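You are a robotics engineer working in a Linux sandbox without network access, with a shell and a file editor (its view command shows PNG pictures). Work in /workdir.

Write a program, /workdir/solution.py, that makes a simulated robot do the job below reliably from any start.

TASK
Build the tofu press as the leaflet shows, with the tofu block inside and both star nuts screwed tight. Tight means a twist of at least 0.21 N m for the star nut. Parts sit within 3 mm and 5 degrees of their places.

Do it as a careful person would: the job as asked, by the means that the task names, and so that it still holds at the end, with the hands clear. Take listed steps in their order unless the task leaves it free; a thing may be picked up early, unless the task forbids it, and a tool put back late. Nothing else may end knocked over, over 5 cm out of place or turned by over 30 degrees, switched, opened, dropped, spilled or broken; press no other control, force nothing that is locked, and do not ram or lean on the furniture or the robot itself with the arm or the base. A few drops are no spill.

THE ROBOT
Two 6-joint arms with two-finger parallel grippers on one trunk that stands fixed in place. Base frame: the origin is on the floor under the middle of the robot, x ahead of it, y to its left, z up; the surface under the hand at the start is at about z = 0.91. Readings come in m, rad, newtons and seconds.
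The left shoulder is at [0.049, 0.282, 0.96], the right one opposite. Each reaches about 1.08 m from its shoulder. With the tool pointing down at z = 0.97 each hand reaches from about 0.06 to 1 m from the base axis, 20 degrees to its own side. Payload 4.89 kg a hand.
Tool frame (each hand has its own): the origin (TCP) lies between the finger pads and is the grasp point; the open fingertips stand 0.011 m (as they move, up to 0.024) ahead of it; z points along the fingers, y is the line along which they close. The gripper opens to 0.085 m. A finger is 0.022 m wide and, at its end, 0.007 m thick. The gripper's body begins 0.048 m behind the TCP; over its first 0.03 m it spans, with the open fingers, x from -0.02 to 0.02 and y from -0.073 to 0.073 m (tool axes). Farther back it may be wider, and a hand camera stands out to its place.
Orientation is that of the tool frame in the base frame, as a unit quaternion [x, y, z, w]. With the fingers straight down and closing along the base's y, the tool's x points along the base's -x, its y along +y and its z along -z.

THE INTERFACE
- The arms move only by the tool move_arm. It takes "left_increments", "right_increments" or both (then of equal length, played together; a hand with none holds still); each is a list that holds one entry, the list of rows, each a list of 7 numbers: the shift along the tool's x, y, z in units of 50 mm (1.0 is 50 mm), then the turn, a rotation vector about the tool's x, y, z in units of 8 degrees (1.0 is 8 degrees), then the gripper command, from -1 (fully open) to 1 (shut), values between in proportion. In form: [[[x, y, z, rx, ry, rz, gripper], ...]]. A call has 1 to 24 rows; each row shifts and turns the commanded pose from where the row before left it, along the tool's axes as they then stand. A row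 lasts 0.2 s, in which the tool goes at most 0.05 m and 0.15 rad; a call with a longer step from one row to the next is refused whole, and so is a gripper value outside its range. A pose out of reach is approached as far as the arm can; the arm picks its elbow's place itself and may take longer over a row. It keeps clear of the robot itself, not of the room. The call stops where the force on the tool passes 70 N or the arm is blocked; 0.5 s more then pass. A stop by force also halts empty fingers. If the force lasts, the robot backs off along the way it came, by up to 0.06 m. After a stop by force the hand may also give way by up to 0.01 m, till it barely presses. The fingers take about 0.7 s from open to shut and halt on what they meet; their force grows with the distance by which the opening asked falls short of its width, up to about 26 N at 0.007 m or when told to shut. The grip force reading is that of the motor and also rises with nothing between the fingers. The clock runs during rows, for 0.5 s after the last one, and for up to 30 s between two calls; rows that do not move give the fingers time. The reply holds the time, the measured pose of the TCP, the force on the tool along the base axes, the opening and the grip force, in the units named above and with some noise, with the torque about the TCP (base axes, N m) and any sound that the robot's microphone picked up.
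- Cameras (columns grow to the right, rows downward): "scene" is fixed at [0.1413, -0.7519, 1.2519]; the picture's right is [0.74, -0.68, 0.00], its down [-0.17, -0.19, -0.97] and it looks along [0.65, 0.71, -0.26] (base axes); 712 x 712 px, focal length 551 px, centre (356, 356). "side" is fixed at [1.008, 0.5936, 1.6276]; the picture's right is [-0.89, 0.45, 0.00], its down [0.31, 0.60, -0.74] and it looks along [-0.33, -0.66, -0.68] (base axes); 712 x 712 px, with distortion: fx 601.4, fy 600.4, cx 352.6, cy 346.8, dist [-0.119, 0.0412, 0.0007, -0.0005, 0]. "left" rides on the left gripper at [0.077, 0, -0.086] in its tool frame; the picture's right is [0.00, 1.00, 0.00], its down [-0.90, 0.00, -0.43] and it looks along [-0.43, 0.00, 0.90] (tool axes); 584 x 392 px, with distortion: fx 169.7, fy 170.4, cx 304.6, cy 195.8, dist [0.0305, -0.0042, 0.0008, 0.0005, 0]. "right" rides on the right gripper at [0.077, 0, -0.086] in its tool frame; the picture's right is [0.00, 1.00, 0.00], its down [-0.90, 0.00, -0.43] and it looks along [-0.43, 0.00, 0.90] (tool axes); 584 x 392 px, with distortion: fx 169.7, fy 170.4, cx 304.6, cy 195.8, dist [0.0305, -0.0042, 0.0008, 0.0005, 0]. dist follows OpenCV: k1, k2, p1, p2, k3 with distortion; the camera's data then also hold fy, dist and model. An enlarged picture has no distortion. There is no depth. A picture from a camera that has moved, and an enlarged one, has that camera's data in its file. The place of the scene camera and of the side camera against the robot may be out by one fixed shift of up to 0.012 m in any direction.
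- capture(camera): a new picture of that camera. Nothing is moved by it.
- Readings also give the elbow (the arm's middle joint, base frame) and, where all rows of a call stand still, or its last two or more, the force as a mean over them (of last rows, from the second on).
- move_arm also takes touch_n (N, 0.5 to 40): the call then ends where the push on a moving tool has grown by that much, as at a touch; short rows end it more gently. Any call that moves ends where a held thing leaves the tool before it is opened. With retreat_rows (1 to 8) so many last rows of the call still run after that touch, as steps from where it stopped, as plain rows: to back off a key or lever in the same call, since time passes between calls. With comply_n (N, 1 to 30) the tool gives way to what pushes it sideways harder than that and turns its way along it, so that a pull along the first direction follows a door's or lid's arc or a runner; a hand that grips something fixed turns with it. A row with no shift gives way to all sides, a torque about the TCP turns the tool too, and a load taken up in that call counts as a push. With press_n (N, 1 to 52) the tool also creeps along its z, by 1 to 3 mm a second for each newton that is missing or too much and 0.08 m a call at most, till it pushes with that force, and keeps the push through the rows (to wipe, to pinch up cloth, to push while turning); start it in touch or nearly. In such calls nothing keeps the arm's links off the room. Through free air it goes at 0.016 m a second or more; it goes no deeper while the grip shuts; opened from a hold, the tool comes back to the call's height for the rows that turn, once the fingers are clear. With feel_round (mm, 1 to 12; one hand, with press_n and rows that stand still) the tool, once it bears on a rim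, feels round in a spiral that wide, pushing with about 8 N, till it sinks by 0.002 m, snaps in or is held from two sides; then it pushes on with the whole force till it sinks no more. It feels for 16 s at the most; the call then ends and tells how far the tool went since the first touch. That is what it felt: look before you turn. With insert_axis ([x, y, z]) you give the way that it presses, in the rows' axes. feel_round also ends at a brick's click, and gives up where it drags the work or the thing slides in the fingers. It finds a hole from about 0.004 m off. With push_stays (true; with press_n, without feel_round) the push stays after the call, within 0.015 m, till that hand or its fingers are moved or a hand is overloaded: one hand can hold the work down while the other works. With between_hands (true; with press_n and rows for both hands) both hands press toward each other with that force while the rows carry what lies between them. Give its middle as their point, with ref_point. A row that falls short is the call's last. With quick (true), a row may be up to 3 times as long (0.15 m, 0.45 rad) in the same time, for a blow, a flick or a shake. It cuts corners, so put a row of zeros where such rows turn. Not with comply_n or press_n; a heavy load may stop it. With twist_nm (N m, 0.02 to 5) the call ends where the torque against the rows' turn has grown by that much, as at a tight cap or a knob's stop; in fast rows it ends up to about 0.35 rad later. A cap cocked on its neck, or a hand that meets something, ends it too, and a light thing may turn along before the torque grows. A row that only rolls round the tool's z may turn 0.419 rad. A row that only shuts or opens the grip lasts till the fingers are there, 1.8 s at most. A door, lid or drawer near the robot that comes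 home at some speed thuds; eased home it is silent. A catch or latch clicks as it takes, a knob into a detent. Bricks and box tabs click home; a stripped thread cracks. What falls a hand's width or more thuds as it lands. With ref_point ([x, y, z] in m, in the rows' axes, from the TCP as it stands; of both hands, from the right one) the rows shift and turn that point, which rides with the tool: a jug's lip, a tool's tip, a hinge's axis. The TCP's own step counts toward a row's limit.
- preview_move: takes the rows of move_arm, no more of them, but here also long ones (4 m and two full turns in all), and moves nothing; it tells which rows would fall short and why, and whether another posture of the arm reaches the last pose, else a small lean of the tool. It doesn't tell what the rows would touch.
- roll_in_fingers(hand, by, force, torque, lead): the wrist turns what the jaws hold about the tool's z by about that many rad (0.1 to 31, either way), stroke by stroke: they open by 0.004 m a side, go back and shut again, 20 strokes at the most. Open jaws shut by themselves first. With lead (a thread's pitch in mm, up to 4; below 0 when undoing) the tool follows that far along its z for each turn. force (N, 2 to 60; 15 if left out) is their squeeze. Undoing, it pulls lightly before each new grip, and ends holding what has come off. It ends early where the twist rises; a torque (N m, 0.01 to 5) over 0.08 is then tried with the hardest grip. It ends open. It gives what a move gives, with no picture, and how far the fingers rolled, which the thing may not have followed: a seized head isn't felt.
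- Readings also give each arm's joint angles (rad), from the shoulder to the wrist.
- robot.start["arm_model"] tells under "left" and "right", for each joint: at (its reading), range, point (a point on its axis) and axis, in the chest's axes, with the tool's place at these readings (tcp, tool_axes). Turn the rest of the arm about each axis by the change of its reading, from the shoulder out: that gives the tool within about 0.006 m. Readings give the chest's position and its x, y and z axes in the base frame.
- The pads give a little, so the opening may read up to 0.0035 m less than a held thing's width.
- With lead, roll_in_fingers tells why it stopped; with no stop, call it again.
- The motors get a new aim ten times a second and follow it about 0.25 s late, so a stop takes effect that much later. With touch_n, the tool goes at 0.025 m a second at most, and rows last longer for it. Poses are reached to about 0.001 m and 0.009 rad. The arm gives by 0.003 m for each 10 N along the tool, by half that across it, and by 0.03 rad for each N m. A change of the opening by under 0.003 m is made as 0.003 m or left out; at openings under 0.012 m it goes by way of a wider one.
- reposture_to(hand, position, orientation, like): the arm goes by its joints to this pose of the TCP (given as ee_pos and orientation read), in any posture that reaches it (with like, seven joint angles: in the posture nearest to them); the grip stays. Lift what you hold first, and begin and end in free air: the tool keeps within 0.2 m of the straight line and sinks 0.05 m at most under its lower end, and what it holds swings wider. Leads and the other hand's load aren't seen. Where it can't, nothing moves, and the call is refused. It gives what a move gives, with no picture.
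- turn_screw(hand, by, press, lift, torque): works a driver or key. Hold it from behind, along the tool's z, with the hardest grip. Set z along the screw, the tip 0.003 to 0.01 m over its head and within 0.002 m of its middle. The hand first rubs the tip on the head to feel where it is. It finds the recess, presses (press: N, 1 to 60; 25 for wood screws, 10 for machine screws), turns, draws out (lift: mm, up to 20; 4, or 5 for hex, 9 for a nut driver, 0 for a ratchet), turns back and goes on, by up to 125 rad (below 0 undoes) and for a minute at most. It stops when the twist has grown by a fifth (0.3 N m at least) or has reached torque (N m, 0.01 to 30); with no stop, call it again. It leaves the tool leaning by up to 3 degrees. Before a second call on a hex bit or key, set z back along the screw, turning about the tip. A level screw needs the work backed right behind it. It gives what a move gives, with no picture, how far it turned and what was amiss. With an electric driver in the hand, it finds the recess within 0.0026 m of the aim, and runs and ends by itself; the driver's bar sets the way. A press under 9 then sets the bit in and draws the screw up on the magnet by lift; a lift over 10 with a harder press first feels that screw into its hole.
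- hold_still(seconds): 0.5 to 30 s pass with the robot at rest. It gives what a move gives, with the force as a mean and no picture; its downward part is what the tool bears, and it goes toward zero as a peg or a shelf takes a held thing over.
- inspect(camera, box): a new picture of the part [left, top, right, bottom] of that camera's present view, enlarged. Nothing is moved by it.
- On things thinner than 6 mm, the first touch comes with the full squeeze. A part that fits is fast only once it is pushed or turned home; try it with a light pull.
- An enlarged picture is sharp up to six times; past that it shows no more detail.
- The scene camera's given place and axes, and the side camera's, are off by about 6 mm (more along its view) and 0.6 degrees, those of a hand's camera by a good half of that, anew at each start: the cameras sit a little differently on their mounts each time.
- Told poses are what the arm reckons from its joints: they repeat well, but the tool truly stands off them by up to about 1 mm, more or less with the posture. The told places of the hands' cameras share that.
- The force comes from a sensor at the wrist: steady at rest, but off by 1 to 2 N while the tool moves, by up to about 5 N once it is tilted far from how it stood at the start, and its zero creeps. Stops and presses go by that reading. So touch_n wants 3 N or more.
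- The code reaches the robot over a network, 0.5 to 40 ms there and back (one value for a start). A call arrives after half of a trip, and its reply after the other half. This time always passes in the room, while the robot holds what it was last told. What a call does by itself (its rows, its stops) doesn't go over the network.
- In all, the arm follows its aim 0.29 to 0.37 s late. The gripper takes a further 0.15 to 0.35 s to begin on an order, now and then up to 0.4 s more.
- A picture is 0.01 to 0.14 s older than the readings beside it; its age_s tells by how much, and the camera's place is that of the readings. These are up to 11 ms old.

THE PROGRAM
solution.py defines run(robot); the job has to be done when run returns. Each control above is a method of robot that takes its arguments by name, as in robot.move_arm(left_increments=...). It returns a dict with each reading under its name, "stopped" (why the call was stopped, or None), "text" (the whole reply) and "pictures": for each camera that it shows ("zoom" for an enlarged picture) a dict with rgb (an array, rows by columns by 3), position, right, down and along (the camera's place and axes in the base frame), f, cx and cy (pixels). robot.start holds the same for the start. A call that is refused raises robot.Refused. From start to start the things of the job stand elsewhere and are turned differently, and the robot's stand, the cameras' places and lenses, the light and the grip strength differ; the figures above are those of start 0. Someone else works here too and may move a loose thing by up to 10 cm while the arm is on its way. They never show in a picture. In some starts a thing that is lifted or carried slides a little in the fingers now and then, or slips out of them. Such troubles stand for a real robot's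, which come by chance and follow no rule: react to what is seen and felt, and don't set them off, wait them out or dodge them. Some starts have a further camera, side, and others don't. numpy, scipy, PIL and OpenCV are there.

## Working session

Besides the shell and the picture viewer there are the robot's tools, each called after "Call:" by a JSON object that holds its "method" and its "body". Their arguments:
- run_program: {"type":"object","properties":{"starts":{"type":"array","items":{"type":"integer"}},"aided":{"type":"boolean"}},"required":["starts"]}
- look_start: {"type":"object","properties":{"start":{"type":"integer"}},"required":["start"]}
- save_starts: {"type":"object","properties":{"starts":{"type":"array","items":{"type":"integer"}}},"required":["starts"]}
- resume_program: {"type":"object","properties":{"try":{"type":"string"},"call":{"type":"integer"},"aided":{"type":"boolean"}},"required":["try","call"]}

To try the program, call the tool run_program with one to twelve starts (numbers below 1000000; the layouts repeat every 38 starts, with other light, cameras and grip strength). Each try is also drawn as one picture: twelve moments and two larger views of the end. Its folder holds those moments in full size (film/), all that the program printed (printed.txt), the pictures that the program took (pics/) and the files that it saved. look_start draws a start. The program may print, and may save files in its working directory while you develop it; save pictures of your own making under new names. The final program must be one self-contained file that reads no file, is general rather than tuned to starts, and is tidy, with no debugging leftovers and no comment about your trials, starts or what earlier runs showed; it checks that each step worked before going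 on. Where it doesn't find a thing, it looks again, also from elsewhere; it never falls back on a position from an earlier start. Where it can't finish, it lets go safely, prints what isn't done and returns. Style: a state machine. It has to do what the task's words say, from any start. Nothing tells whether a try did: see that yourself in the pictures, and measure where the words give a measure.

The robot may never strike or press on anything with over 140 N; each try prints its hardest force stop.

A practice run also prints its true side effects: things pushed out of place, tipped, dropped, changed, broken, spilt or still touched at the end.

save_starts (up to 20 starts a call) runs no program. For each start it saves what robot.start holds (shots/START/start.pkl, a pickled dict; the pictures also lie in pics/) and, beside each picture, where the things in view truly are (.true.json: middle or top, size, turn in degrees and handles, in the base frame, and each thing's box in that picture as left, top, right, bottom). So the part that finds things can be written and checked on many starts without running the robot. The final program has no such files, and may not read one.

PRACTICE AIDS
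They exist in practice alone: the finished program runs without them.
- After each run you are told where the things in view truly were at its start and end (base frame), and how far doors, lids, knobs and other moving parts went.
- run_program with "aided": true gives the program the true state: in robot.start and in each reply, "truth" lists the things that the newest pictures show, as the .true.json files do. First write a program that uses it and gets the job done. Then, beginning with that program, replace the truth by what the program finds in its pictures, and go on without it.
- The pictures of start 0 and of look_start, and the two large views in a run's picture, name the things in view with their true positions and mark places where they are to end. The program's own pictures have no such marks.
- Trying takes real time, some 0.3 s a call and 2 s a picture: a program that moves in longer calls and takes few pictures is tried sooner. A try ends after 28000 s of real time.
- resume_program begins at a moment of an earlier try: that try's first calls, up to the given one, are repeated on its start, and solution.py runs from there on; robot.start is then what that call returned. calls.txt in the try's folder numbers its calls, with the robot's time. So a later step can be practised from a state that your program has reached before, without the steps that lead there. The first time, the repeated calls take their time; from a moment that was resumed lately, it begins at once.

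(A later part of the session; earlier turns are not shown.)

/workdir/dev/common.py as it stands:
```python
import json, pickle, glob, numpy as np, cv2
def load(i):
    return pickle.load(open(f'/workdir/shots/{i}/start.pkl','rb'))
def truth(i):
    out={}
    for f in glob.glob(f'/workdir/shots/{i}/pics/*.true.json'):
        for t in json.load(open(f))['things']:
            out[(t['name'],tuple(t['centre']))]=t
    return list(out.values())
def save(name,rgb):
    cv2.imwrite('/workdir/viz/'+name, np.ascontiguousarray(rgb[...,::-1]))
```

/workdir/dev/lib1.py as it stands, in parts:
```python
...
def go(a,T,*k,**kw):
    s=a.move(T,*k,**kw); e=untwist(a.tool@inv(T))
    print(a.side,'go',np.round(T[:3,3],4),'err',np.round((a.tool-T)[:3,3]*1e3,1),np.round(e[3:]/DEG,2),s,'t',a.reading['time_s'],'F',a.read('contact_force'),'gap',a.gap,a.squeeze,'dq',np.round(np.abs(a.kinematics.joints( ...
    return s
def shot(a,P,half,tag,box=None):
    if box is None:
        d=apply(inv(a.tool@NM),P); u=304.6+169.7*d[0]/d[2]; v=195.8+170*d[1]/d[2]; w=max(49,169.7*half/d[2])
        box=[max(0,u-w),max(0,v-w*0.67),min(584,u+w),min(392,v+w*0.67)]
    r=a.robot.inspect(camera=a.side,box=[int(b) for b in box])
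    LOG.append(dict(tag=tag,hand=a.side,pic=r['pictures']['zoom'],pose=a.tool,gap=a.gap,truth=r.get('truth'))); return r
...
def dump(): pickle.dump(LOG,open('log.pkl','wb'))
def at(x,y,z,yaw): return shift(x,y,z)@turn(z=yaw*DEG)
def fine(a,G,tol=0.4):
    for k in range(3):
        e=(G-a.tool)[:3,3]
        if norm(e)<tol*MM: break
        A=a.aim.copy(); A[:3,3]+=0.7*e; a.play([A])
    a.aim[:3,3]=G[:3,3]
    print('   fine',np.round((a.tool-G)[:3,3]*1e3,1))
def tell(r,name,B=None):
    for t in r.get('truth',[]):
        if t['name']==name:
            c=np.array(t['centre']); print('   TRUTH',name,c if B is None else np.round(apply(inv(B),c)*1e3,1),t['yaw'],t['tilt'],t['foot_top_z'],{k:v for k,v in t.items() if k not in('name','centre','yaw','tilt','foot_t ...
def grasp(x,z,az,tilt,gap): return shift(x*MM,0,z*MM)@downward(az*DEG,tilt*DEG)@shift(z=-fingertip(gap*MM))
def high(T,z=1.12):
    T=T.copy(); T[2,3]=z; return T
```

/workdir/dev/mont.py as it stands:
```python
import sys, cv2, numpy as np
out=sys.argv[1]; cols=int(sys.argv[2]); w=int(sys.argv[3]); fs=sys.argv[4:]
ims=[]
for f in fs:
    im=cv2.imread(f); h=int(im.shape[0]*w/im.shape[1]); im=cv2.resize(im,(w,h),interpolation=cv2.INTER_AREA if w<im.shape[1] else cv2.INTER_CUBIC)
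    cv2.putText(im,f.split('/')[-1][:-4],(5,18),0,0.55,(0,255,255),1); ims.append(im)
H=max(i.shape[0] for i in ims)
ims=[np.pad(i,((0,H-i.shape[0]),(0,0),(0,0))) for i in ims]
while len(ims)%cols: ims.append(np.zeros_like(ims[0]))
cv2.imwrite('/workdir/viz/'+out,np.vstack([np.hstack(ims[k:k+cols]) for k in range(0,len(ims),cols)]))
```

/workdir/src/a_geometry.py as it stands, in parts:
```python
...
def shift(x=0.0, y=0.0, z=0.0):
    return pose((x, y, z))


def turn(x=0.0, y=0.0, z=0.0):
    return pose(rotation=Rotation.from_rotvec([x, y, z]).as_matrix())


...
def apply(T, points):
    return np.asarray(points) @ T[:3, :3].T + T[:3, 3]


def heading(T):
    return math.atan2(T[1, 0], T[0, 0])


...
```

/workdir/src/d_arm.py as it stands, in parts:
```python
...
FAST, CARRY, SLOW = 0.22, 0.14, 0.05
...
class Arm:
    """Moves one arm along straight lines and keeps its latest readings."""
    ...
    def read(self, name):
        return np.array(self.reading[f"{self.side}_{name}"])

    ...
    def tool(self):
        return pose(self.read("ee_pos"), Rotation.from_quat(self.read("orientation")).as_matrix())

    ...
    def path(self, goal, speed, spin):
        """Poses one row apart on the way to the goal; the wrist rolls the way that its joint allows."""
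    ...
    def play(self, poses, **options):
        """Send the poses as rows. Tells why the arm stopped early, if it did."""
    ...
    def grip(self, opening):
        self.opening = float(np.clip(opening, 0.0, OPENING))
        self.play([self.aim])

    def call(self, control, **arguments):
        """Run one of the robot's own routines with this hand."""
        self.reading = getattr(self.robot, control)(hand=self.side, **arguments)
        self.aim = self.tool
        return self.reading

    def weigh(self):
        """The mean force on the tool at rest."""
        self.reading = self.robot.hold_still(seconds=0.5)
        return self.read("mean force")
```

View /workdir/viz/m.png

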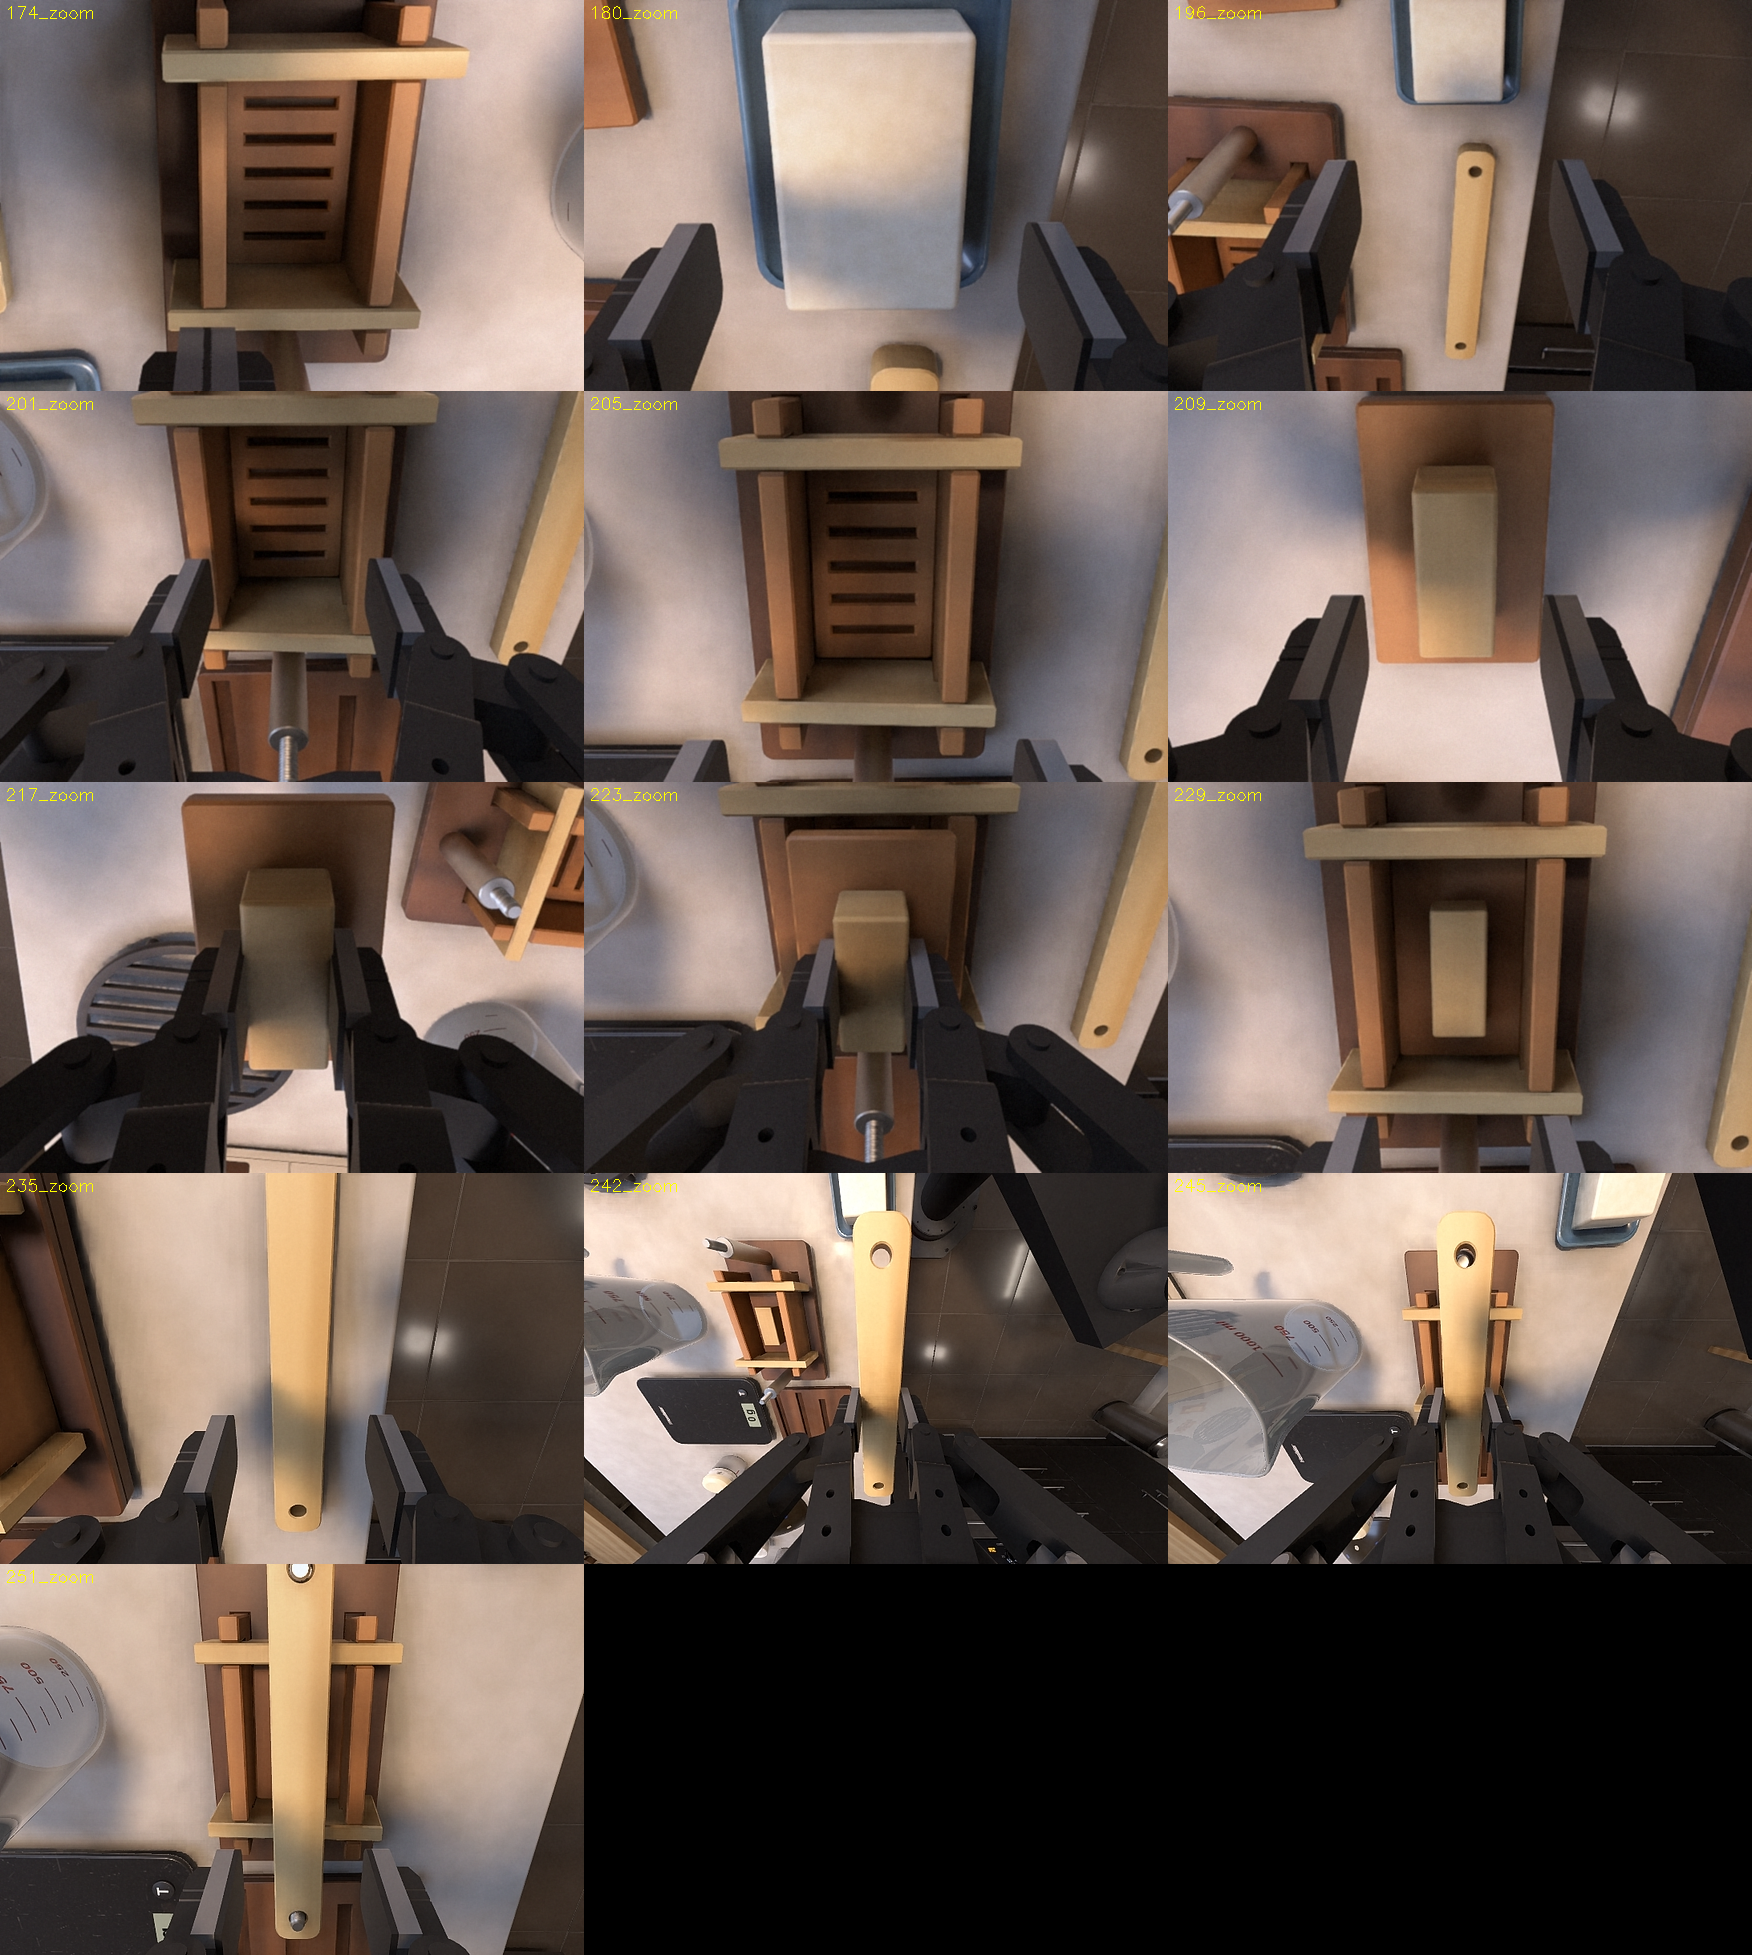

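```bash
cd /workdir; python3 - <<'EOF'
import sys; sys.path.insert(0,'dev')
from common import *
for t in truth(33): print({k:v for k,v in t.items() if k!='box'})
EOF
tail -3 runs/010_start33/calls.txt
cat > solution.py <<'EOF'
import sys; sys.path.insert(0,'/workdir/dev')
from lib1 import *
B=at(.6082,-.0138,.91,45.82)
def txt(a): print('   TEXT',[l for l in a.reading['text'].split('\n') if not l.startswith(('left','right','chest','time'))], {k:v for k,v in a.reading.items() if not k.startswith(('left','right','chest','text','pictures','truth'))})
def st(a): print('  t',a.reading['time_s'],'tool',np.round(apply(inv(B),a.tool[:3,3])*1e3,1),round(heading(a.tool)/DEG,1),'gap',a.gap,a.squeeze,'F',a.read('contact_force'),'M',a.read('wrist_torque'),'q6',a.read('joint angles')[-1])
def run(robot):
    L,R=Arm(robot,'left'),Arm(robot,'right')
    L.opening=L.gap; R.opening=R.gap
    P=at(.3955,-.0399,.915,-130.84); G=grasp(0,22,0,0,52)
    go(R,high(P@G)); R.grip(.066); go(R,shift(z=.04)@P@G)
    go(R,P@G,SLOW); fine(R,P@G); f0=R.weigh()
    for w in(50.5,50,49.5,49):
        R.grip(.058); R.grip(w*MM); R.weigh(); print('grip',w,R.gap,R.squeeze); txt(R)
        go(R,shift(z=.006)@P@G,SLOW); print('weight',R.weigh()-f0,R.gap,R.squeeze)
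        r=shot(R,P[:3,3]+[0,0,.02],.08,'tofu held'); tell(r,'tofu block')
        go(R,P@G,SLOW)
    R.grip(.066); go(R,high(P@G))
    P=at(.3568,-.1458,.91,141.85); G=grasp(0,9,0,0,30)
    for az in (0,):
        G=grasp(0,9,az+30,0,30)
        go(R,high(P@G)); R.grip(.05); go(R,shift(z=.04)@P@G); shot(R,P[:3,3]+[0,0,.02],.05,'nut pre')
        go(R,P@G,SLOW); fine(R,P@G); R.grip(0); print('grip',R.gap,R.squeeze)
    go(R,high(P@G),CARRY); shot(R,R.tool[:3,3],.05,'nut held')
    Q=B@shift(-.086,0,.114)@turn(z=math.pi/2); go(R,high(Q@G),CARRY); H=shift(z=.004)@Q@G; go(R,H,CARRY); fine(R,H)
    r=shot(R,R.tool[:3,3],.05,'nut hover'); tell(r,'star nut',B); st(R)
    R.play([R.aim]*4,press_n=6); txt(R); st(R)
    r=shot(R,R.tool[:3,3],.05,'nut touch'); tell(r,'star nut',B)
    R.call('roll_in_fingers',by=6.0,lead=1.25,torque=0.25); txt(R); st(R)
    r=shot(R,R.tool[:3,3],.05,'nut roll'); tell(r,'star nut',B)
    R.call('roll_in_fingers',by=31.0,lead=1.25,torque=0.25); txt(R); st(R)
    r=shot(R,R.tool[:3,3],.05,'nut roll'); tell(r,'star nut',B)
    R.call('roll_in_fingers',by=31.0,lead=1.25,torque=0.25); txt(R); st(R)
    r=shot(R,R.tool[:3,3],.05,'nut roll'); tell(r,'star nut',B); tell(r,'press base')
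    dump()
EOF
```

```text
{'name': 'press base', 'centre': [0.608, -0.014, 0.967], 'size': [0.212, 0.116, 0.114], 'yaw': 46.0, 'tilt': 0, 'foot_top_z': [0.91, 1.024]}
{'name': 'long mould board', 'centre': [0.755, 0.133, 0.943], 'size': [0.136, 0.01, 0.056], 'yaw': -133.0, 'tilt': 0, 'foot_top_z': [0.915, 0.971]}
{'name': 'short mould board', 'centre': [0.691, 0.194, 0.94], 'size': [0.104, 0.01, 0.05], 'yaw': -133.0, 'tilt': 0, 'foot_top_z': [0.915, 0.965]}
{'name': 'long mould board', 'centre': [0.787, 0.103, 0.943], 'size': [0.136, 0.01, 0.056], 'yaw': -133.0, 'tilt': 0, 'foot_top_z': [0.915, 0.971]}
{'name': 'short mould board', 'centre': [0.723, 0.164, 0.94], 'size': [0.104, 0.01, 0.05], 'yaw': -133.0, 'tilt': 0, 'foot_top_z': [0.915, 0.965]}
{'name': 'drain grid', 'centre': [0.391, -0.247, 0.914], 'size': [0.088, 0.055, 0.009], 'yaw': -151.0, 'tilt': 0, 'foot_top_z': [0.91, 0.919]}
{'name': 'tofu block', 'centre': [0.395, -0.04, 0.931], 'size': [0.084, 0.052, 0.033], 'yaw': -131.0, 'tilt': 0, 'foot_top_z': [0.915, 0.948]}
{'name': 'pressing lid', 'centre': [0.462, -0.141, 0.926], 'size': [0.088, 0.055, 0.031], 'yaw': -37.0, 'tilt': 0, 'foot_top_z': [0.91, 0.941]}
{'name': 'press bar', 'centre': [0.515, 0.108, 0.917], 'size': [0.204, 0.026, 0.014], 'yaw': -135.0, 'tilt': 0, 'foot_top_z': [0.91, 0.924]}
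{'name': 'star nut', 'centre': [0.357, -0.146, 0.921], 'size': [0.03, 0.034, 0.023], 'yaw': 142.0, 'tilt': 0, 'foot_top_z': [0.91, 0.933]}
{'name': 'star nut', 'centre': [0.291, -0.166, 0.921], 'size': [0.03, 0.034, 0.023], 'yaw': 150.0, 'tilt': 0, 'foot_top_z': [0.91, 0.933]}
{'name': 'trivet', 'centre': [0.566, -0.325, 0.919], 'size': [0.18, 0.18, 0.018], 'yaw': -135.0, 'tilt': 0, 'foot_top_z': [0.91, 0.928]}
{'name': 'measuring jug', 'centre': [0.728, -0.162, 0.982], 'size': [0.173, 0.12, 0.145], 'yaw': -105.0, 'tilt': 0, 'foot_top_z': [0.91, 1.055], 'handles': [[0.708, -0.24, 0.99]]}
{'name': 'tofu dish', 'centre': [0.395, -0.04, 0.915], 'size': [0.112, 0.08, 0.01], 'yaw': -131.0, 'tilt': 0, 'foot_top_z': [0.91, 0.92]}
{'name': 'press leaflet', 'centre': [0.803, -0.423, 1.043], 'size': [0.42, 0.193, 0.265], 'yaw': -135.0, 'tilt': 0, 'foot_top_z': [0.91, 1.175]}
215 319.2 s move_arm
216 319.2 s inspect
217 323.5 s move_arm
```

Call:
{"method": "resume_program", "body": {"try": "010_start33", "call": 217, "aided": true}}

```text
start 33: the program ran to its end; ended at 392 s after 62 calls; force stops 0; side effects: none; picture: runs/011_start33/film.png
truly, at the start (base frame, m): press base middle [0.608, -0.014, 0.967], turned 46.0 degrees; long mould board middle [0.755, 0.133, 0.943], turned -133.0 degrees; short mould board middle [0.691, 0.194, 0.94], turned -133.0 degrees; long mould board middle [0.787, 0.103, 0.943], turned -133.0 degrees; short mould board middle [0.723, 0.164, 0.94], turned -133.0 degrees; drain grid middle [0.391, -0.247, 0.914], turned -151.0 degrees; tofu block middle [0.395, -0.04, 0.931], turned -131.0 degrees; pressing lid middle [0.462, -0.141, 0.926], turned -37.0 degrees; press bar middle [0.515, 0.108, 0.917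], turned -135.0 degrees; star nut middle [0.357, -0.146, 0.921], turned 142.0 degrees; star nut middle [0.291, -0.166, 0.921], turned 150.0 degrees; trivet middle [0.566, -0.325, 0.919], turned -135.0 degrees; measuring jug middle [0.728, -0.162, 0.982], turned -105.0 degrees; tofu dish middle [0.395, -0.04, 0.915], turned -131.0 degrees; press leaflet middle [0.803, -0.423, 1.043], turned -135.0 degrees
truly, at the end (base frame, m): press base middle [0.608, -0.014, 0.967], turned 46.0 degrees; long mould board middle [0.632, -0.038, 0.952], turned -134.0 degrees; short mould board middle [0.644, 0.022, 0.959], turned 136.0 degrees; long mould board middle [0.584, 0.01, 0.955], turned -134.0 degrees; short mould board middle [0.573, -0.05, 0.955], turned 136.0 degrees; drain grid middle [0.608, -0.014, 0.934], turned -134.0 degrees; tofu block middle [0.395, -0.041, 0.931], turned -131.0 degrees; pressing lid middle [0.607, -0.013, 0.955], turned 45.0 degrees; press bar middle [0.607, -0.014, 1.011], turned -134.0 degrees; star nut middle [0.317, -0.111, 0.921], turned 145.0 degrees; star nut middle [0.291, -0.166, 0.921], turned 150.0 degrees; tofu dish middle [0.395, -0.04, 0.915], turned -131.0 degrees; measuring jug middle [0.728, -0.162, 0.982], turned -105.0 degrees; kitchen scale tare button middle [0.777, 0.008, 0.929], slid to -0.0 (shut 0.0, open 0.002); trivet middle [0.566, -0.325, 0.919], turned -135.0 degrees; board rack middle [0.739, 0.149, 0.917], turned -133.0 degrees
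truly, parts that move: kitchen scale tare button slides from 0 (shut) to 2 (open) mm: -0 at the start, -0 to -0 on the way, -0 at the end
31
right go [ 0.3568 -0.1458  0.9427] err [ 0.5 -0.4 -0.1] [-0.13 -0.22  0.13] None t 372.0 F [ 1.1  0.1 -0.1] gap 0.0496 0.0 dq 0.001 slack 0.457
   fine [-0.3  0.2 -0.1]
grip 0.0 27.2
right go [ 0.3568 -0.1458  1.12  ] err [0. 0. 0.] [-0.02 -0.23  0.13] None t 377.6 F [-0.5  0.6 -0.2] gap 0.0 27.5 dq 0.001 slack 0.326
right go [ 0.5483 -0.0755  1.12  ] err [-0.3  0.4 -1. ] [0.13 0.1  0.29] None t 380.2 F [ 0.7 -0.4 -0.1] gap 0.0 27.4 dq 0.001 slack 0.189
right go [ 0.5483 -0.0755  1.0607] err [-0.3  0.3 -0.9] [0.13 0.1  0.29] None t 381.8 F [0.2 0.7 0.1] gap 0.0 27.9 dq 0.002 slack 0.225
   fine [-0.3  0.3  0.1]
   TRUTH star nut [-272.6  141.1   11. ] 145.0 0 [0.91, 0.933] {}
   TRUTH star nut [-330.2  121.4   11. ] 150.0 0 [0.91, 0.933] {}
  t 384.3 tool [-86.    0.4 150.8] 166.1 gap 0.0 27.0 F [0.7 0.4 0.4] M [-0.06  0.12  0.02] q6 0.632
   TEXT [] {'stopped': None, 'time_s': 385.8}
  t 385.8 tool [-85.7   0.5 141.2] 166.1 gap 0.0 27.4 F [ 0.  -0.2  0.2] M [0.02 0.01 0.02] q6 0.632
   TRUTH star nut [-272.6  141.1   11. ] 145.0 0 [0.91, 0.933] {}
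   TRUTH star nut [-330.2  121.4   11. ] 150.0 0 [0.91, 0.933] {}
   TEXT ['fingers rolled: 0.0', 'strokes: 0', 'stopped: the jaws are shut, and hold nothing'] {'stopped': 'the jaws are shut, and hold nothing', 'time_s': 387.9, 'fingers rolled': 0.0, 'strokes': 0}
  t 387.9 tool [-85.8   0.6 141.1] 166.1 gap 0.0 26.4 F [-0.2 -0.3  0.2] M [ 0.04 -0.01  0.02] q6 0.632
   TRUTH star nut [-272.6  141.1   11. ] 145.0 0 [0.91, 0.933] {}
   TRUTH star nut [-330.2  121.4   11. ] 150.0 0 [0.91, 0.933] {}
   TEXT ['fingers rolled: 0.0', 'strokes: 0', 'stopped: the jaws are shut, and hold nothing'] {'stopped': 'the jaws are shut, and hold nothing', 'time_s': 390.1, 'fingers rolled': 0.0, 'strokes': 0}
  t 390.1 tool [-85.8   0.6 141.1] 166.1 gap 0.0 27.5 F [ 0.1 -0.2  0.3] M [0.02 0.03 0.02] q6 0.632
   TRUTH star nut [-272.6  141.1   11. ] 145.0 0 [0.91, 0.933] {}
   TRUTH star nut [-330.2  121.4   11. ] 150.0 0 [0.91, 0.933] {}
   TEXT ['fingers rolled: 0.0', 'strokes: 0', 'stopped: the jaws are shut, and hold nothing'] {'stopped': 'the jaws are shut, and hold nothing', 'time_s': 392.2, 'fingers rolled': 0.0, 'strokes': 0}
  t 392.2 tool [-85.8   0.6 141.1] 166.1 gap 0.0 27.2 F [ 0.  -0.2  0.2] M [0.02 0.02 0.02] q6 0.632
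   TRUTH star nut [-272.6  141.1   11. ] 145.0 0 [0.91, 0.933] {}
   TRUTH star nut [-330.2  121.4   11. ] 150.0 0 [0.91, 0.933] {}
   TRUTH press base [ 0.608 -0.014  0.967] 46.0 0 [0.91, 1.024] {}
```

```bash
cd /workdir; head -45 runs/011_start33/printed.txt; python3 dev/mont.py m.png 3 584 $(ls runs/011_start33/pics/*zoom.png | tail -11 | head -6)
```

```text
right go [ 0.3955 -0.0399  1.12  ] err [-1.1  0.1 -0.2] [-0.26  0.01  0.13] None t 327.3 F [0.6 0.  0. ] gap 0.0319 0.0 dq 0.001 slack 0.258
right go [ 0.3955 -0.0399  0.9978] err [-0.5  0.1 -0.3] [-0.26  0.01  0.23] None t 330.4 F [0.7 0.1 0.5] gap 0.0661 0.1 dq 0.001 slack 0.338
right go [ 0.3955 -0.0399  0.9578] err [-0.4  0.  -0.6] [-0.1  -0.05  0.23] None t 332.4 F [0.4 0.  0.4] gap 0.0661 0.1 dq 0.002 slack 0.36
   fine [ 0.1 -0.5 -0.6]
grip 50.5 0.0487 1.0
   TEXT [] {'stopped': None, 'time_s': 339.4}
right go [ 0.3955 -0.0399  0.9638] err [ 0.2 -0.7 -1.4] [-0.26  0.01  0.23] None t 340.2 F [ 0.8  0.4 -1.8] gap 0.0487 1.0 dq 0.002 slack 0.357
weight [-0.34  0.34 -1.49] 0.0487 1.0
   TRUTH tofu block [ 0.395 -0.04   0.936] -131.0 0 [0.92, 0.953] {}
right go [ 0.3955 -0.0399  0.9578] err [ 0.3 -0.5  0.1] [-0.1  -0.05  0.23] None t 342.1 F [0.2 0.9 0.1] gap 0.0487 1.2 dq 0.001 slack 0.36
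grip 50 0.0501 0.7
   TEXT [] {'stopped': None, 'time_s': 345.5}
right go [ 0.3955 -0.0399  0.9638] err [ 0.2 -0.5 -1.4] [-0.1  -0.05  0.23] None t 346.5 F [ 0.3 -0.3 -1.6] gap 0.0501 0.9 dq 0.002 slack 0.357
weight [-0.83 -0.34 -0.81] 0.0501 0.5
   TRUTH tofu block [ 0.395 -0.04   0.931] -131.0 0 [0.915, 0.948] {}
right go [ 0.3955 -0.0399  0.9578] err [ 0.4 -0.4  1.9] [-0.1  -0.05  0.23] None t 348.4 F [-1.2 -0.6  5.9] gap 0.0512 4.3 dq 0.002 slack 0.36
grip 49.5 0.0487 1.3
   TEXT [] {'stopped': None, 'time_s': 352.0}
right go [ 0.3955 -0.0399  0.9638] err [ 0.6 -0.6 -0.7] [-0.1  -0.05  0.23] None t 353.0 F [ 1.  -0.9 -1.5] gap 0.0487 0.5 dq 0.002 slack 0.357
weight [-0.2  -0.79 -1.38] 0.0487 0.4
   TRUTH tofu block [ 0.395 -0.04   0.936] -131.0 0 [0.92, 0.953] {}
right go [ 0.3955 -0.0399  0.9578] err [ 0.8 -0.5  0.1] [-0.1  -0.05  0.23] None t 354.9 F [ 0.8 -0.4  2. ] gap 0.0487 1.7 dq 0.002 slack 0.36
grip 49 0.0493 0.6
   TEXT [] {'stopped': None, 'time_s': 358.1}
right go [ 0.3955 -0.0399  0.9638] err [ 0.3 -0.5 -1.4] [-0.1  -0.05  0.23] None t 359.0 F [ 0.3  0.2 -1.5] gap 0.0493 0.4 dq 0.001 slack 0.357
weight [-0.84  0.17 -1.28] 0.0493 1.4
   TRUTH tofu block [ 0.395 -0.041  0.935] -131.0 0 [0.919, 0.952] {}
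right go [ 0.3955 -0.0399  0.9578] err [ 0.4 -0.4  1.9] [ 0.05 -0.1   0.23] None t 360.8 F [-0.5 -0.7  4.6] gap 0.0501 2.7 dq 0.002 slack 0.36
right go [ 0.3955 -0.0399  1.12  ] err [ 0.4 -0.1 -0.4] [ 0.05 -0.1   0.23] None t 364.1 F [0.6 0.1 0.2] gap 0.0655 0.2 dq 0.002 slack 0.258
right go [ 0.3568 -0.1458  1.12  ] err [ 0.3 -0.3 -0.5] [-0.02 -0.23  0.13] None t 366.7 F [-0.1 -0.1 -0.2] gap 0.0655 0.1 dq 0.002 slack 0.326
right go [ 0.3568 -0.1458  0.9827] err [ 0.6 -0.5 -0. ] [-0.12 -0.11  0.13] None t 370.0 F [0.6 0.2 1. ] gap 0.0496 0.0 dq 0.001 slack 0.431
right go [ 0.3568 -0.1458  0.9427] err [ 0.5 -0.4 -0.1] [-0.13 -0.22  0.13] None t 372.0 F [ 1.1  0.1 -0.1] gap 0.0496 0.0 dq 0.001 slack 0.457
   fine [-0.3  0.2 -0.1]
grip 0.0 27.2
right go [ 0.3568 -0.1458  1.12  ] err [0. 0. 0.] [-0.02 -0.23  0.13] None t 377.6 F [-0.5  0.6 -0.2] gap 0.0 27.5 dq 0.001 slack 0.326
right go [ 0.5483 -0.0755  1.12  ] err [-0.3  0.4 -1. ] [0.13 0.1  0.29] None t 380.2 F [ 0.7 -0.4 -0.1] gap 0.0 27.4 dq 0.001 slack 0.189
right go [ 0.5483 -0.0755  1.0607] err [-0.3  0.3 -0.9] [0.13 0.1  0.29] None t 381.8 F [0.2 0.7 0.1] gap 0.0 27.9 dq 0.002 slack 0.225
   fine [-0.3  0.3  0.1]
   TRUTH star nut [-272.6  141.1   11. ] 145.0 0 [0.91, 0.933] {}
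   TRUTH star nut [-330.2  121.4   11. ] 150.0 0 [0.91, 0.933] {}
  t 384.3 tool [-86.    0.4 150.8] 166.1 gap 0.0 27.0 F [0.7 0.4 0.4] M [-0.06  0.12  0.02] q6 0.632
   TEXT [] {'stopped': None, 'time_s': 385.8}
  t 385.8 tool [-85.7   0.5 141.2] 166.1 gap 0.0 27.4 F [ 0.  -0.2  0.2] M [0.02 0.01 0.02] q6 0.632
   TRUTH star nut [-272.6  141.1   11. ] 145.0 0 [0.91, 0.933] {}
   TRUTH star nut [-330.2  121.4   11. ] 150.0 0 [0.91, 0.933] {}
```

View /workdir/viz/m.png

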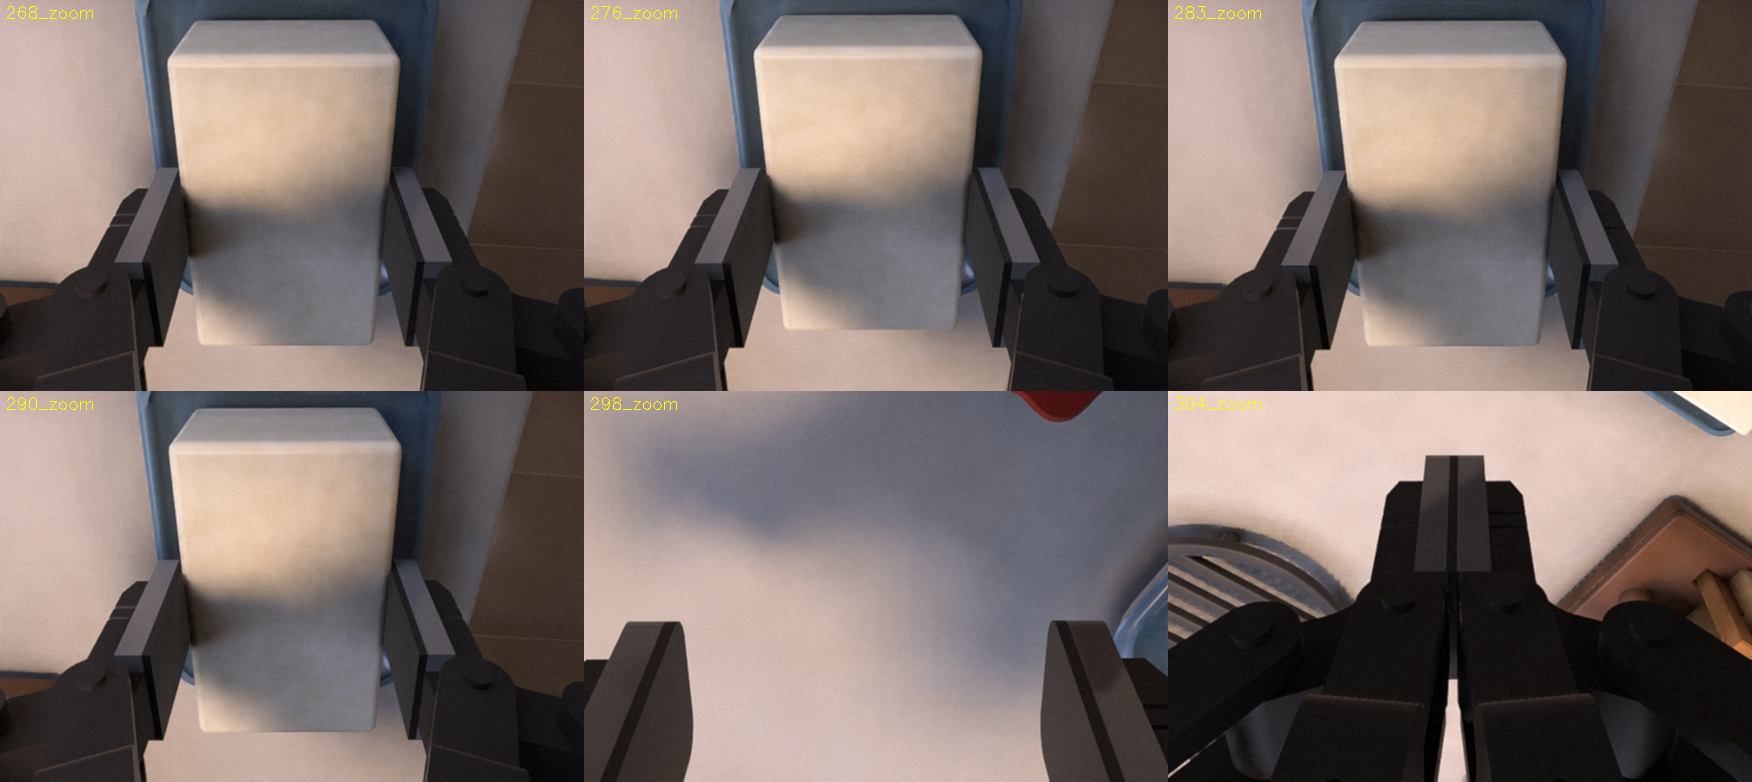

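```bash
cd /workdir; cat > solution.py <<'EOF'
import sys; sys.path.insert(0,'/workdir/dev')
from lib1 import *
B=at(.6082,-.0138,.91,45.82)
def txt(a): print('   TEXT',{k:v for k,v in a.reading.items() if not k.startswith(('left','right','chest','text','pictures','truth'))})
def st(a): print('  t',a.reading['time_s'],'tool',np.round(apply(inv(B),a.tool[:3,3])*1e3,1),round(heading(a.tool)/DEG,1),'gap',a.gap,a.squeeze,'F',a.read('contact_force'),'M',a.read('wrist_torque'),'q6',a.read('joint angles')[-1])
def run(robot):
    L,R=Arm(robot,'left'),Arm(robot,'right')
    L.opening=L.gap; R.opening=R.gap
    P=at(.3955,-.0405,.915,-130.84); G=grasp(0,22,0,0,52)
    go(R,high(P@G)); R.grip(.066); go(R,shift(z=.04)@P@G)
    go(R,P@G,SLOW); fine(R,P@G); f0=R.weigh()
    for w in(48,47,46,45,44):
        R.grip(.058); R.grip(w*MM); R.weigh(); print('grip',w,R.gap,R.squeeze); txt(R)
        r=shot(R,P[:3,3]+[0,0,.02],.08,'tofu held'); tell(r,'tofu block'); print([t for t in r['truth'] if t['name']=='tofu block'])
    R.grip(.066); go(R,shift(z=.04)@P@G);  r=shot(R,P[:3,3]+[0,0,.02],.08,'tofu held'); go(R,high(P@G))
    P=at(.291,-.166,.91,150); G=grasp(0,9,30,0,30)
    go(R,high(P@G)); R.grip(.05); go(R,shift(z=.04)@P@G); r=shot(R,P[:3,3]+[0,0,.02],.05,'nut pre'); tell(r,'star nut')
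    go(R,P@G,SLOW); fine(R,P@G); R.grip(0); print('grip',R.gap,R.squeeze)
    go(R,high(P@G),CARRY); shot(R,R.tool[:3,3],.05,'nut held')
    Q=B@shift(-.086,0,.114)@turn(z=math.pi/2); go(R,high(Q@G),CARRY); H=shift(z=.004)@Q@G; go(R,H,CARRY); fine(R,H)
    r=shot(R,R.tool[:3,3],.05,'nut hover'); tell(r,'star nut',B); st(R)
    R.play([R.aim]*4,press_n=6); txt(R); st(R)
    r=shot(R,R.tool[:3,3],.05,'nut touch'); tell(r,'star nut',B)
    R.call('roll_in_fingers',by=6.0,lead=1.25,torque=0.25); txt(R); st(R)
    r=shot(R,R.tool[:3,3],.05,'nut roll'); tell(r,'star nut',B)
    R.call('roll_in_fingers',by=31.0,lead=1.25,torque=0.25); txt(R); st(R)
    r=shot(R,R.tool[:3,3],.05,'nut roll'); tell(r,'star nut',B)
    R.call('roll_in_fingers',by=31.0,lead=1.25,torque=0.25); txt(R); st(R)
    r=shot(R,R.tool[:3,3],.05,'nut roll'); tell(r,'star nut',B); tell(r,'press base')
    dump()
EOF
```

```text
(no output)
```

Call:
{"method": "resume_program", "body": {"try": "010_start33", "call": 217, "aided": true}}

```text
start 33: the program ran to its end; ended at 385 s after 55 calls; force stops 0; side effects: none; picture: runs/012_start33/film.png
truly, at the start (base frame, m): press base middle [0.608, -0.014, 0.967], turned 46.0 degrees; long mould board middle [0.755, 0.133, 0.943], turned -133.0 degrees; short mould board middle [0.691, 0.194, 0.94], turned -133.0 degrees; long mould board middle [0.787, 0.103, 0.943], turned -133.0 degrees; short mould board middle [0.723, 0.164, 0.94], turned -133.0 degrees; drain grid middle [0.391, -0.247, 0.914], turned -151.0 degrees; tofu block middle [0.395, -0.04, 0.931], turned -131.0 degrees; pressing lid middle [0.462, -0.141, 0.926], turned -37.0 degrees; press bar middle [0.515, 0.108, 0.917], turned -135.0 degrees;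 star nut middle [0.357, -0.146, 0.921], turned 142.0 degrees; star nut middle [0.291, -0.166, 0.921], turned 150.0 degrees; trivet middle [0.566, -0.325, 0.919], turned -135.0 degrees; measuring jug middle [0.728, -0.162, 0.982], turned -105.0 degrees; tofu dish middle [0.395, -0.04, 0.915], turned -131.0 degrees; press leaflet middle [0.803, -0.423, 1.043], turned -135.0 degrees
truly, at the end (base frame, m): press base middle [0.608, -0.014, 0.967], turned 46.0 degrees; long mould board middle [0.632, -0.038, 0.952], turned -134.0 degrees; short mould board middle [0.644, 0.022, 0.959], turned 136.0 degrees; long mould board middle [0.584, 0.01, 0.955], turned -134.0 degrees; short mould board middle [0.573, -0.05, 0.955], turned 136.0 degrees; tofu block middle [0.395, -0.04, 0.931], turned -131.0 degrees; pressing lid middle [0.607, -0.013, 0.955], turned 45.0 degrees; press bar middle [0.607, -0.014, 1.011], turned -134.0 degrees; star nut middle [0.357, -0.146, 0.921], turned 142.0 degrees; star nut middle [0.288, -0.112, 0.921], turned 151.0 degrees; tofu dish middle [0.395, -0.04, 0.915], turned -131.0 degrees; measuring jug middle [0.728, -0.162, 0.982], turned -105.0 degrees; kitchen scale tare button middle [0.777, 0.008, 0.929], slid to -0.0 (shut 0.0, open 0.002); trivet middle [0.566, -0.325, 0.919], turned -135.0 degrees; board rack middle [0.739, 0.149, 0.917], turned -133.0 degrees; kitchen scale middle [0.877, -0.014, 0.919], turned -135.0 degrees
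truly, parts that move: kitchen scale tare button slides from 0 (shut) to 2 (open) mm: -0 at the start, -0 to -0 on the way, -0 at the end
0.9827] err [-0.1  0.   0.6] [-0.11  0.23  0.34] None t 363.1 F [0.7 0.5 0.2] gap 0.0501 0.1 dq 0.002 slack 0.475
   TRUTH star nut [ 0.357 -0.146  0.921] 142.0 0 [0.91, 0.933] {}
   TRUTH star nut [ 0.288 -0.113  0.921] 152.0 0 [0.91, 0.933] {}
right go [ 0.291  -0.166   0.9427] err [ 0.3 -0.4  1. ] [-0.11  0.11  0.34] None t 365.2 F [0.6 0.  0.6] gap 0.0501 0.2 dq 0.001 slack 0.505
   fine [-0.3  0.2  0.2]
grip 0.0 26.1
right go [ 0.291 -0.166  1.12 ] err [-0.5  0.6  0.1] [-0.   -0.    0.34] None t 371.1 F [ 0.2 -0.4  0.1] gap 0.0 26.4 dq 0.001 slack 0.361
right go [ 0.5483 -0.0755  1.12  ] err [ 0.1  1.5 -0.5] [-0.07  0.36  0.4 ] None t 374.1 F [-0.3  0.3  0. ] gap 0.0 26.1 dq 0.002 slack 0.189
right go [ 0.5483 -0.0755  1.0607] err [-0.6  0.9 -0.4] [0.03 0.23 0.4 ] None t 375.8 F [-0.2 -0.4  1. ] gap 0.0 25.9 dq 0.001 slack 0.225
   fine [ 0.2  0.3 -0.1]
   TRUTH star nut [-269.9   88.    11. ] 142.0 0 [0.91, 0.933] {}
   TRUTH star nut [-293.6  161.2   11. ] 151.0 0 [0.91, 0.933] {}
  t 377.4 tool [-85.6   0.  150.6] 166.2 gap 0.0 26.1 F [-0.4  0.5  1. ] M [-0.06 -0.04  0.03] q6 0.628
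   TEXT {'stopped': None, 'time_s': 378.9}
  t 378.9 tool [-85.7   0.1 143.8] 166.2 gap 0.0 26.1 F [-0.1  0.4  0.7] M [-0.06  0.    0.02] q6 0.628
   TRUTH star nut [-269.9   88.    11. ] 142.0 0 [0.91, 0.933] {}
   TRUTH star nut [-293.6  161.2   11. ] 151.0 0 [0.91, 0.933] {}
   TEXT {'stopped': 'the jaws are shut, and hold nothing', 'time_s': 381.0, 'fingers rolled': 0.0, 'strokes': 0}
  t 381.0 tool [-85.8   0.2 143.9] 166.2 gap 0.0 26.2 F [-0.3  0.4  0.7] M [-0.07 -0.02  0.01] q6 0.628
   TRUTH star nut [-269.9   88.    11. ] 142.0 0 [0.91, 0.933] {}
   TRUTH star nut [-293.6  161.2   11. ] 151.0 0 [0.91, 0.933] {}
   TEXT {'stopped': 'the jaws are shut, and hold nothing', 'time_s': 383.1, 'fingers rolled': 0.0, 'strokes': 0}
  t 383.1 tool [-85.8   0.2 143.9] 166.2 gap 0.0 26.4 F [-0.2  0.5  0.7] M [-0.07 -0.01  0.01] q6 0.628
   TRUTH star nut [-269.9   88.    11. ] 142.0 0 [0.91, 0.933] {}
   TRUTH star nut [-293.6  161.2   11. ] 151.0 0 [0.91, 0.933] {}
   TEXT {'stopped': 'the jaws are shut, and hold nothing', 'time_s': 385.3, 'fingers rolled': 0.0, 'strokes': 0}
  t 385.3 tool [-85.8   0.2 143.9] 166.2 gap 0.0 26.7 F [-0.2  0.3  0.8] M [-0.05 -0.01  0.01] q6 0.628
   TRUTH star nut [-269.9   88.    11. ] 142.0 0 [0.91, 0.933] {}
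   TRUTH star nut [-293.6  161.2   11. ] 151.0 0 [0.91, 0.933] {}
   TRUTH press base [ 0.608 -0.014  0.967] 46.0 0 [0.91, 1.024] {}
```

```bash
cd /workdir; head -28 runs/012_start33/printed.txt | cut -c1-260; python3 dev/mont.py m.png 3 584 $(ls runs/012_start33/pics/*zoom.png | tail -13 | head -6)
```

```text
right go [ 0.3955 -0.0405  1.12  ] err [-1.7  0.3 -0.5] [-0.2   0.16  0.13] None t 327.3 F [ 0.8 -0.1 -0.2] gap 0.0319 0.0 dq 0.002 slack 0.258
right go [ 0.3955 -0.0405  0.9978] err [-0.7 -0.4 -0.2] [-0.2   0.16  0.13] None t 330.4 F [1.  0.2 0.7] gap 0.0661 0.1 dq 0.002 slack 0.338
right go [ 0.3955 -0.0405  0.9578] err [-0.6 -0.5 -0.5] [-0.2   0.16  0.13] None t 332.4 F [ 0.6 -0.2  0.2] gap 0.0655 0.1 dq 0.001 slack 0.36
   fine [-0.1  0.4 -0.1]
grip 48 0.0484 1.9
   TEXT {'stopped': None, 'time_s': 339.4}
   TRUTH tofu block [ 0.395 -0.04   0.931] -131.0 0 [0.915, 0.948] {}
[{'name': 'tofu block', 'centre': [0.395, -0.04, 0.931], 'size': [0.084, 0.052, 0.033], 'yaw': -131.0, 'tilt': 0, 'foot_top_z': [0.915, 0.948]}]
grip 47 0.0459 3.1
   TEXT {'stopped': None, 'time_s': 342.8}
   TRUTH tofu block [ 0.395 -0.04   0.931] -131.0 0 [0.915, 0.948] {}
[{'name': 'tofu block', 'centre': [0.395, -0.04, 0.931], 'size': [0.084, 0.052, 0.033], 'yaw': -131.0, 'tilt': 0, 'foot_top_z': [0.915, 0.948]}]
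grip 46 0.0468 2.1
   TEXT {'stopped': None, 'time_s': 346.3}
   TRUTH tofu block [ 0.395 -0.04   0.931] -131.0 0 [0.915, 0.948] {}
[{'name': 'tofu block', 'centre': [0.395, -0.04, 0.931], 'size': [0.084, 0.052, 0.033], 'yaw': -131.0, 'tilt': 0, 'foot_top_z': [0.915, 0.948]}]
grip 45 0.0456 2.8
   TEXT {'stopped': None, 'time_s': 349.8}
   TRUTH tofu block [ 0.395 -0.04   0.931] -131.0 0 [0.915, 0.948] {}
[{'name': 'tofu block', 'centre': [0.395, -0.04, 0.931], 'size': [0.084, 0.052, 0.033], 'yaw': -131.0, 'tilt': 0, 'foot_top_z': [0.915, 0.948]}]
grip 44 0.0445 4.0
   TEXT {'stopped': None, 'time_s': 353.7}
   TRUTH tofu block [ 0.395 -0.04   0.931] -131.0 0 [0.915, 0.948] {}
[{'name': 'tofu block', 'centre': [0.395, -0.04, 0.931], 'size': [0.084, 0.052, 0.033], 'yaw': -131.0, 'tilt': 0, 'foot_top_z': [0.915, 0.948]}]
right go [ 0.3955 -0.0405  0.9978] err [-0.3  0.6 -0.3] [-0.2   0.16  0.13] None t 356.0 F [ 0.6 -0.1  0. ] gap 0.0661 0.1 dq 0.001 slack 0.338
right go [ 0.3955 -0.0405  1.12  ] err [ 0.2 -0.5  0.4] [-0.2   0.16  0.13] None t 357.6 F [ 0.4  0.  -0.3] gap 0.0661 0.1 dq 0.002 slack 0.258
right go [ 0.291 -0.166  1.12 ] err [ 0.5 -0.1  0.9] [-0.    0.11  0.34] None t 360.1 F [0.2 0.1 0.4] gap 0.0661 0.0 dq 0.002 slack 0.361
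right go [ 0.291  -0.166   0.9827] err [-0.1  0.   0.6] [-0.11  0.23  0.34] None t 363.1 F [0.7 0.5 0.2] gap 0.0501 0.1 dq 0.002 slack 0.475
```

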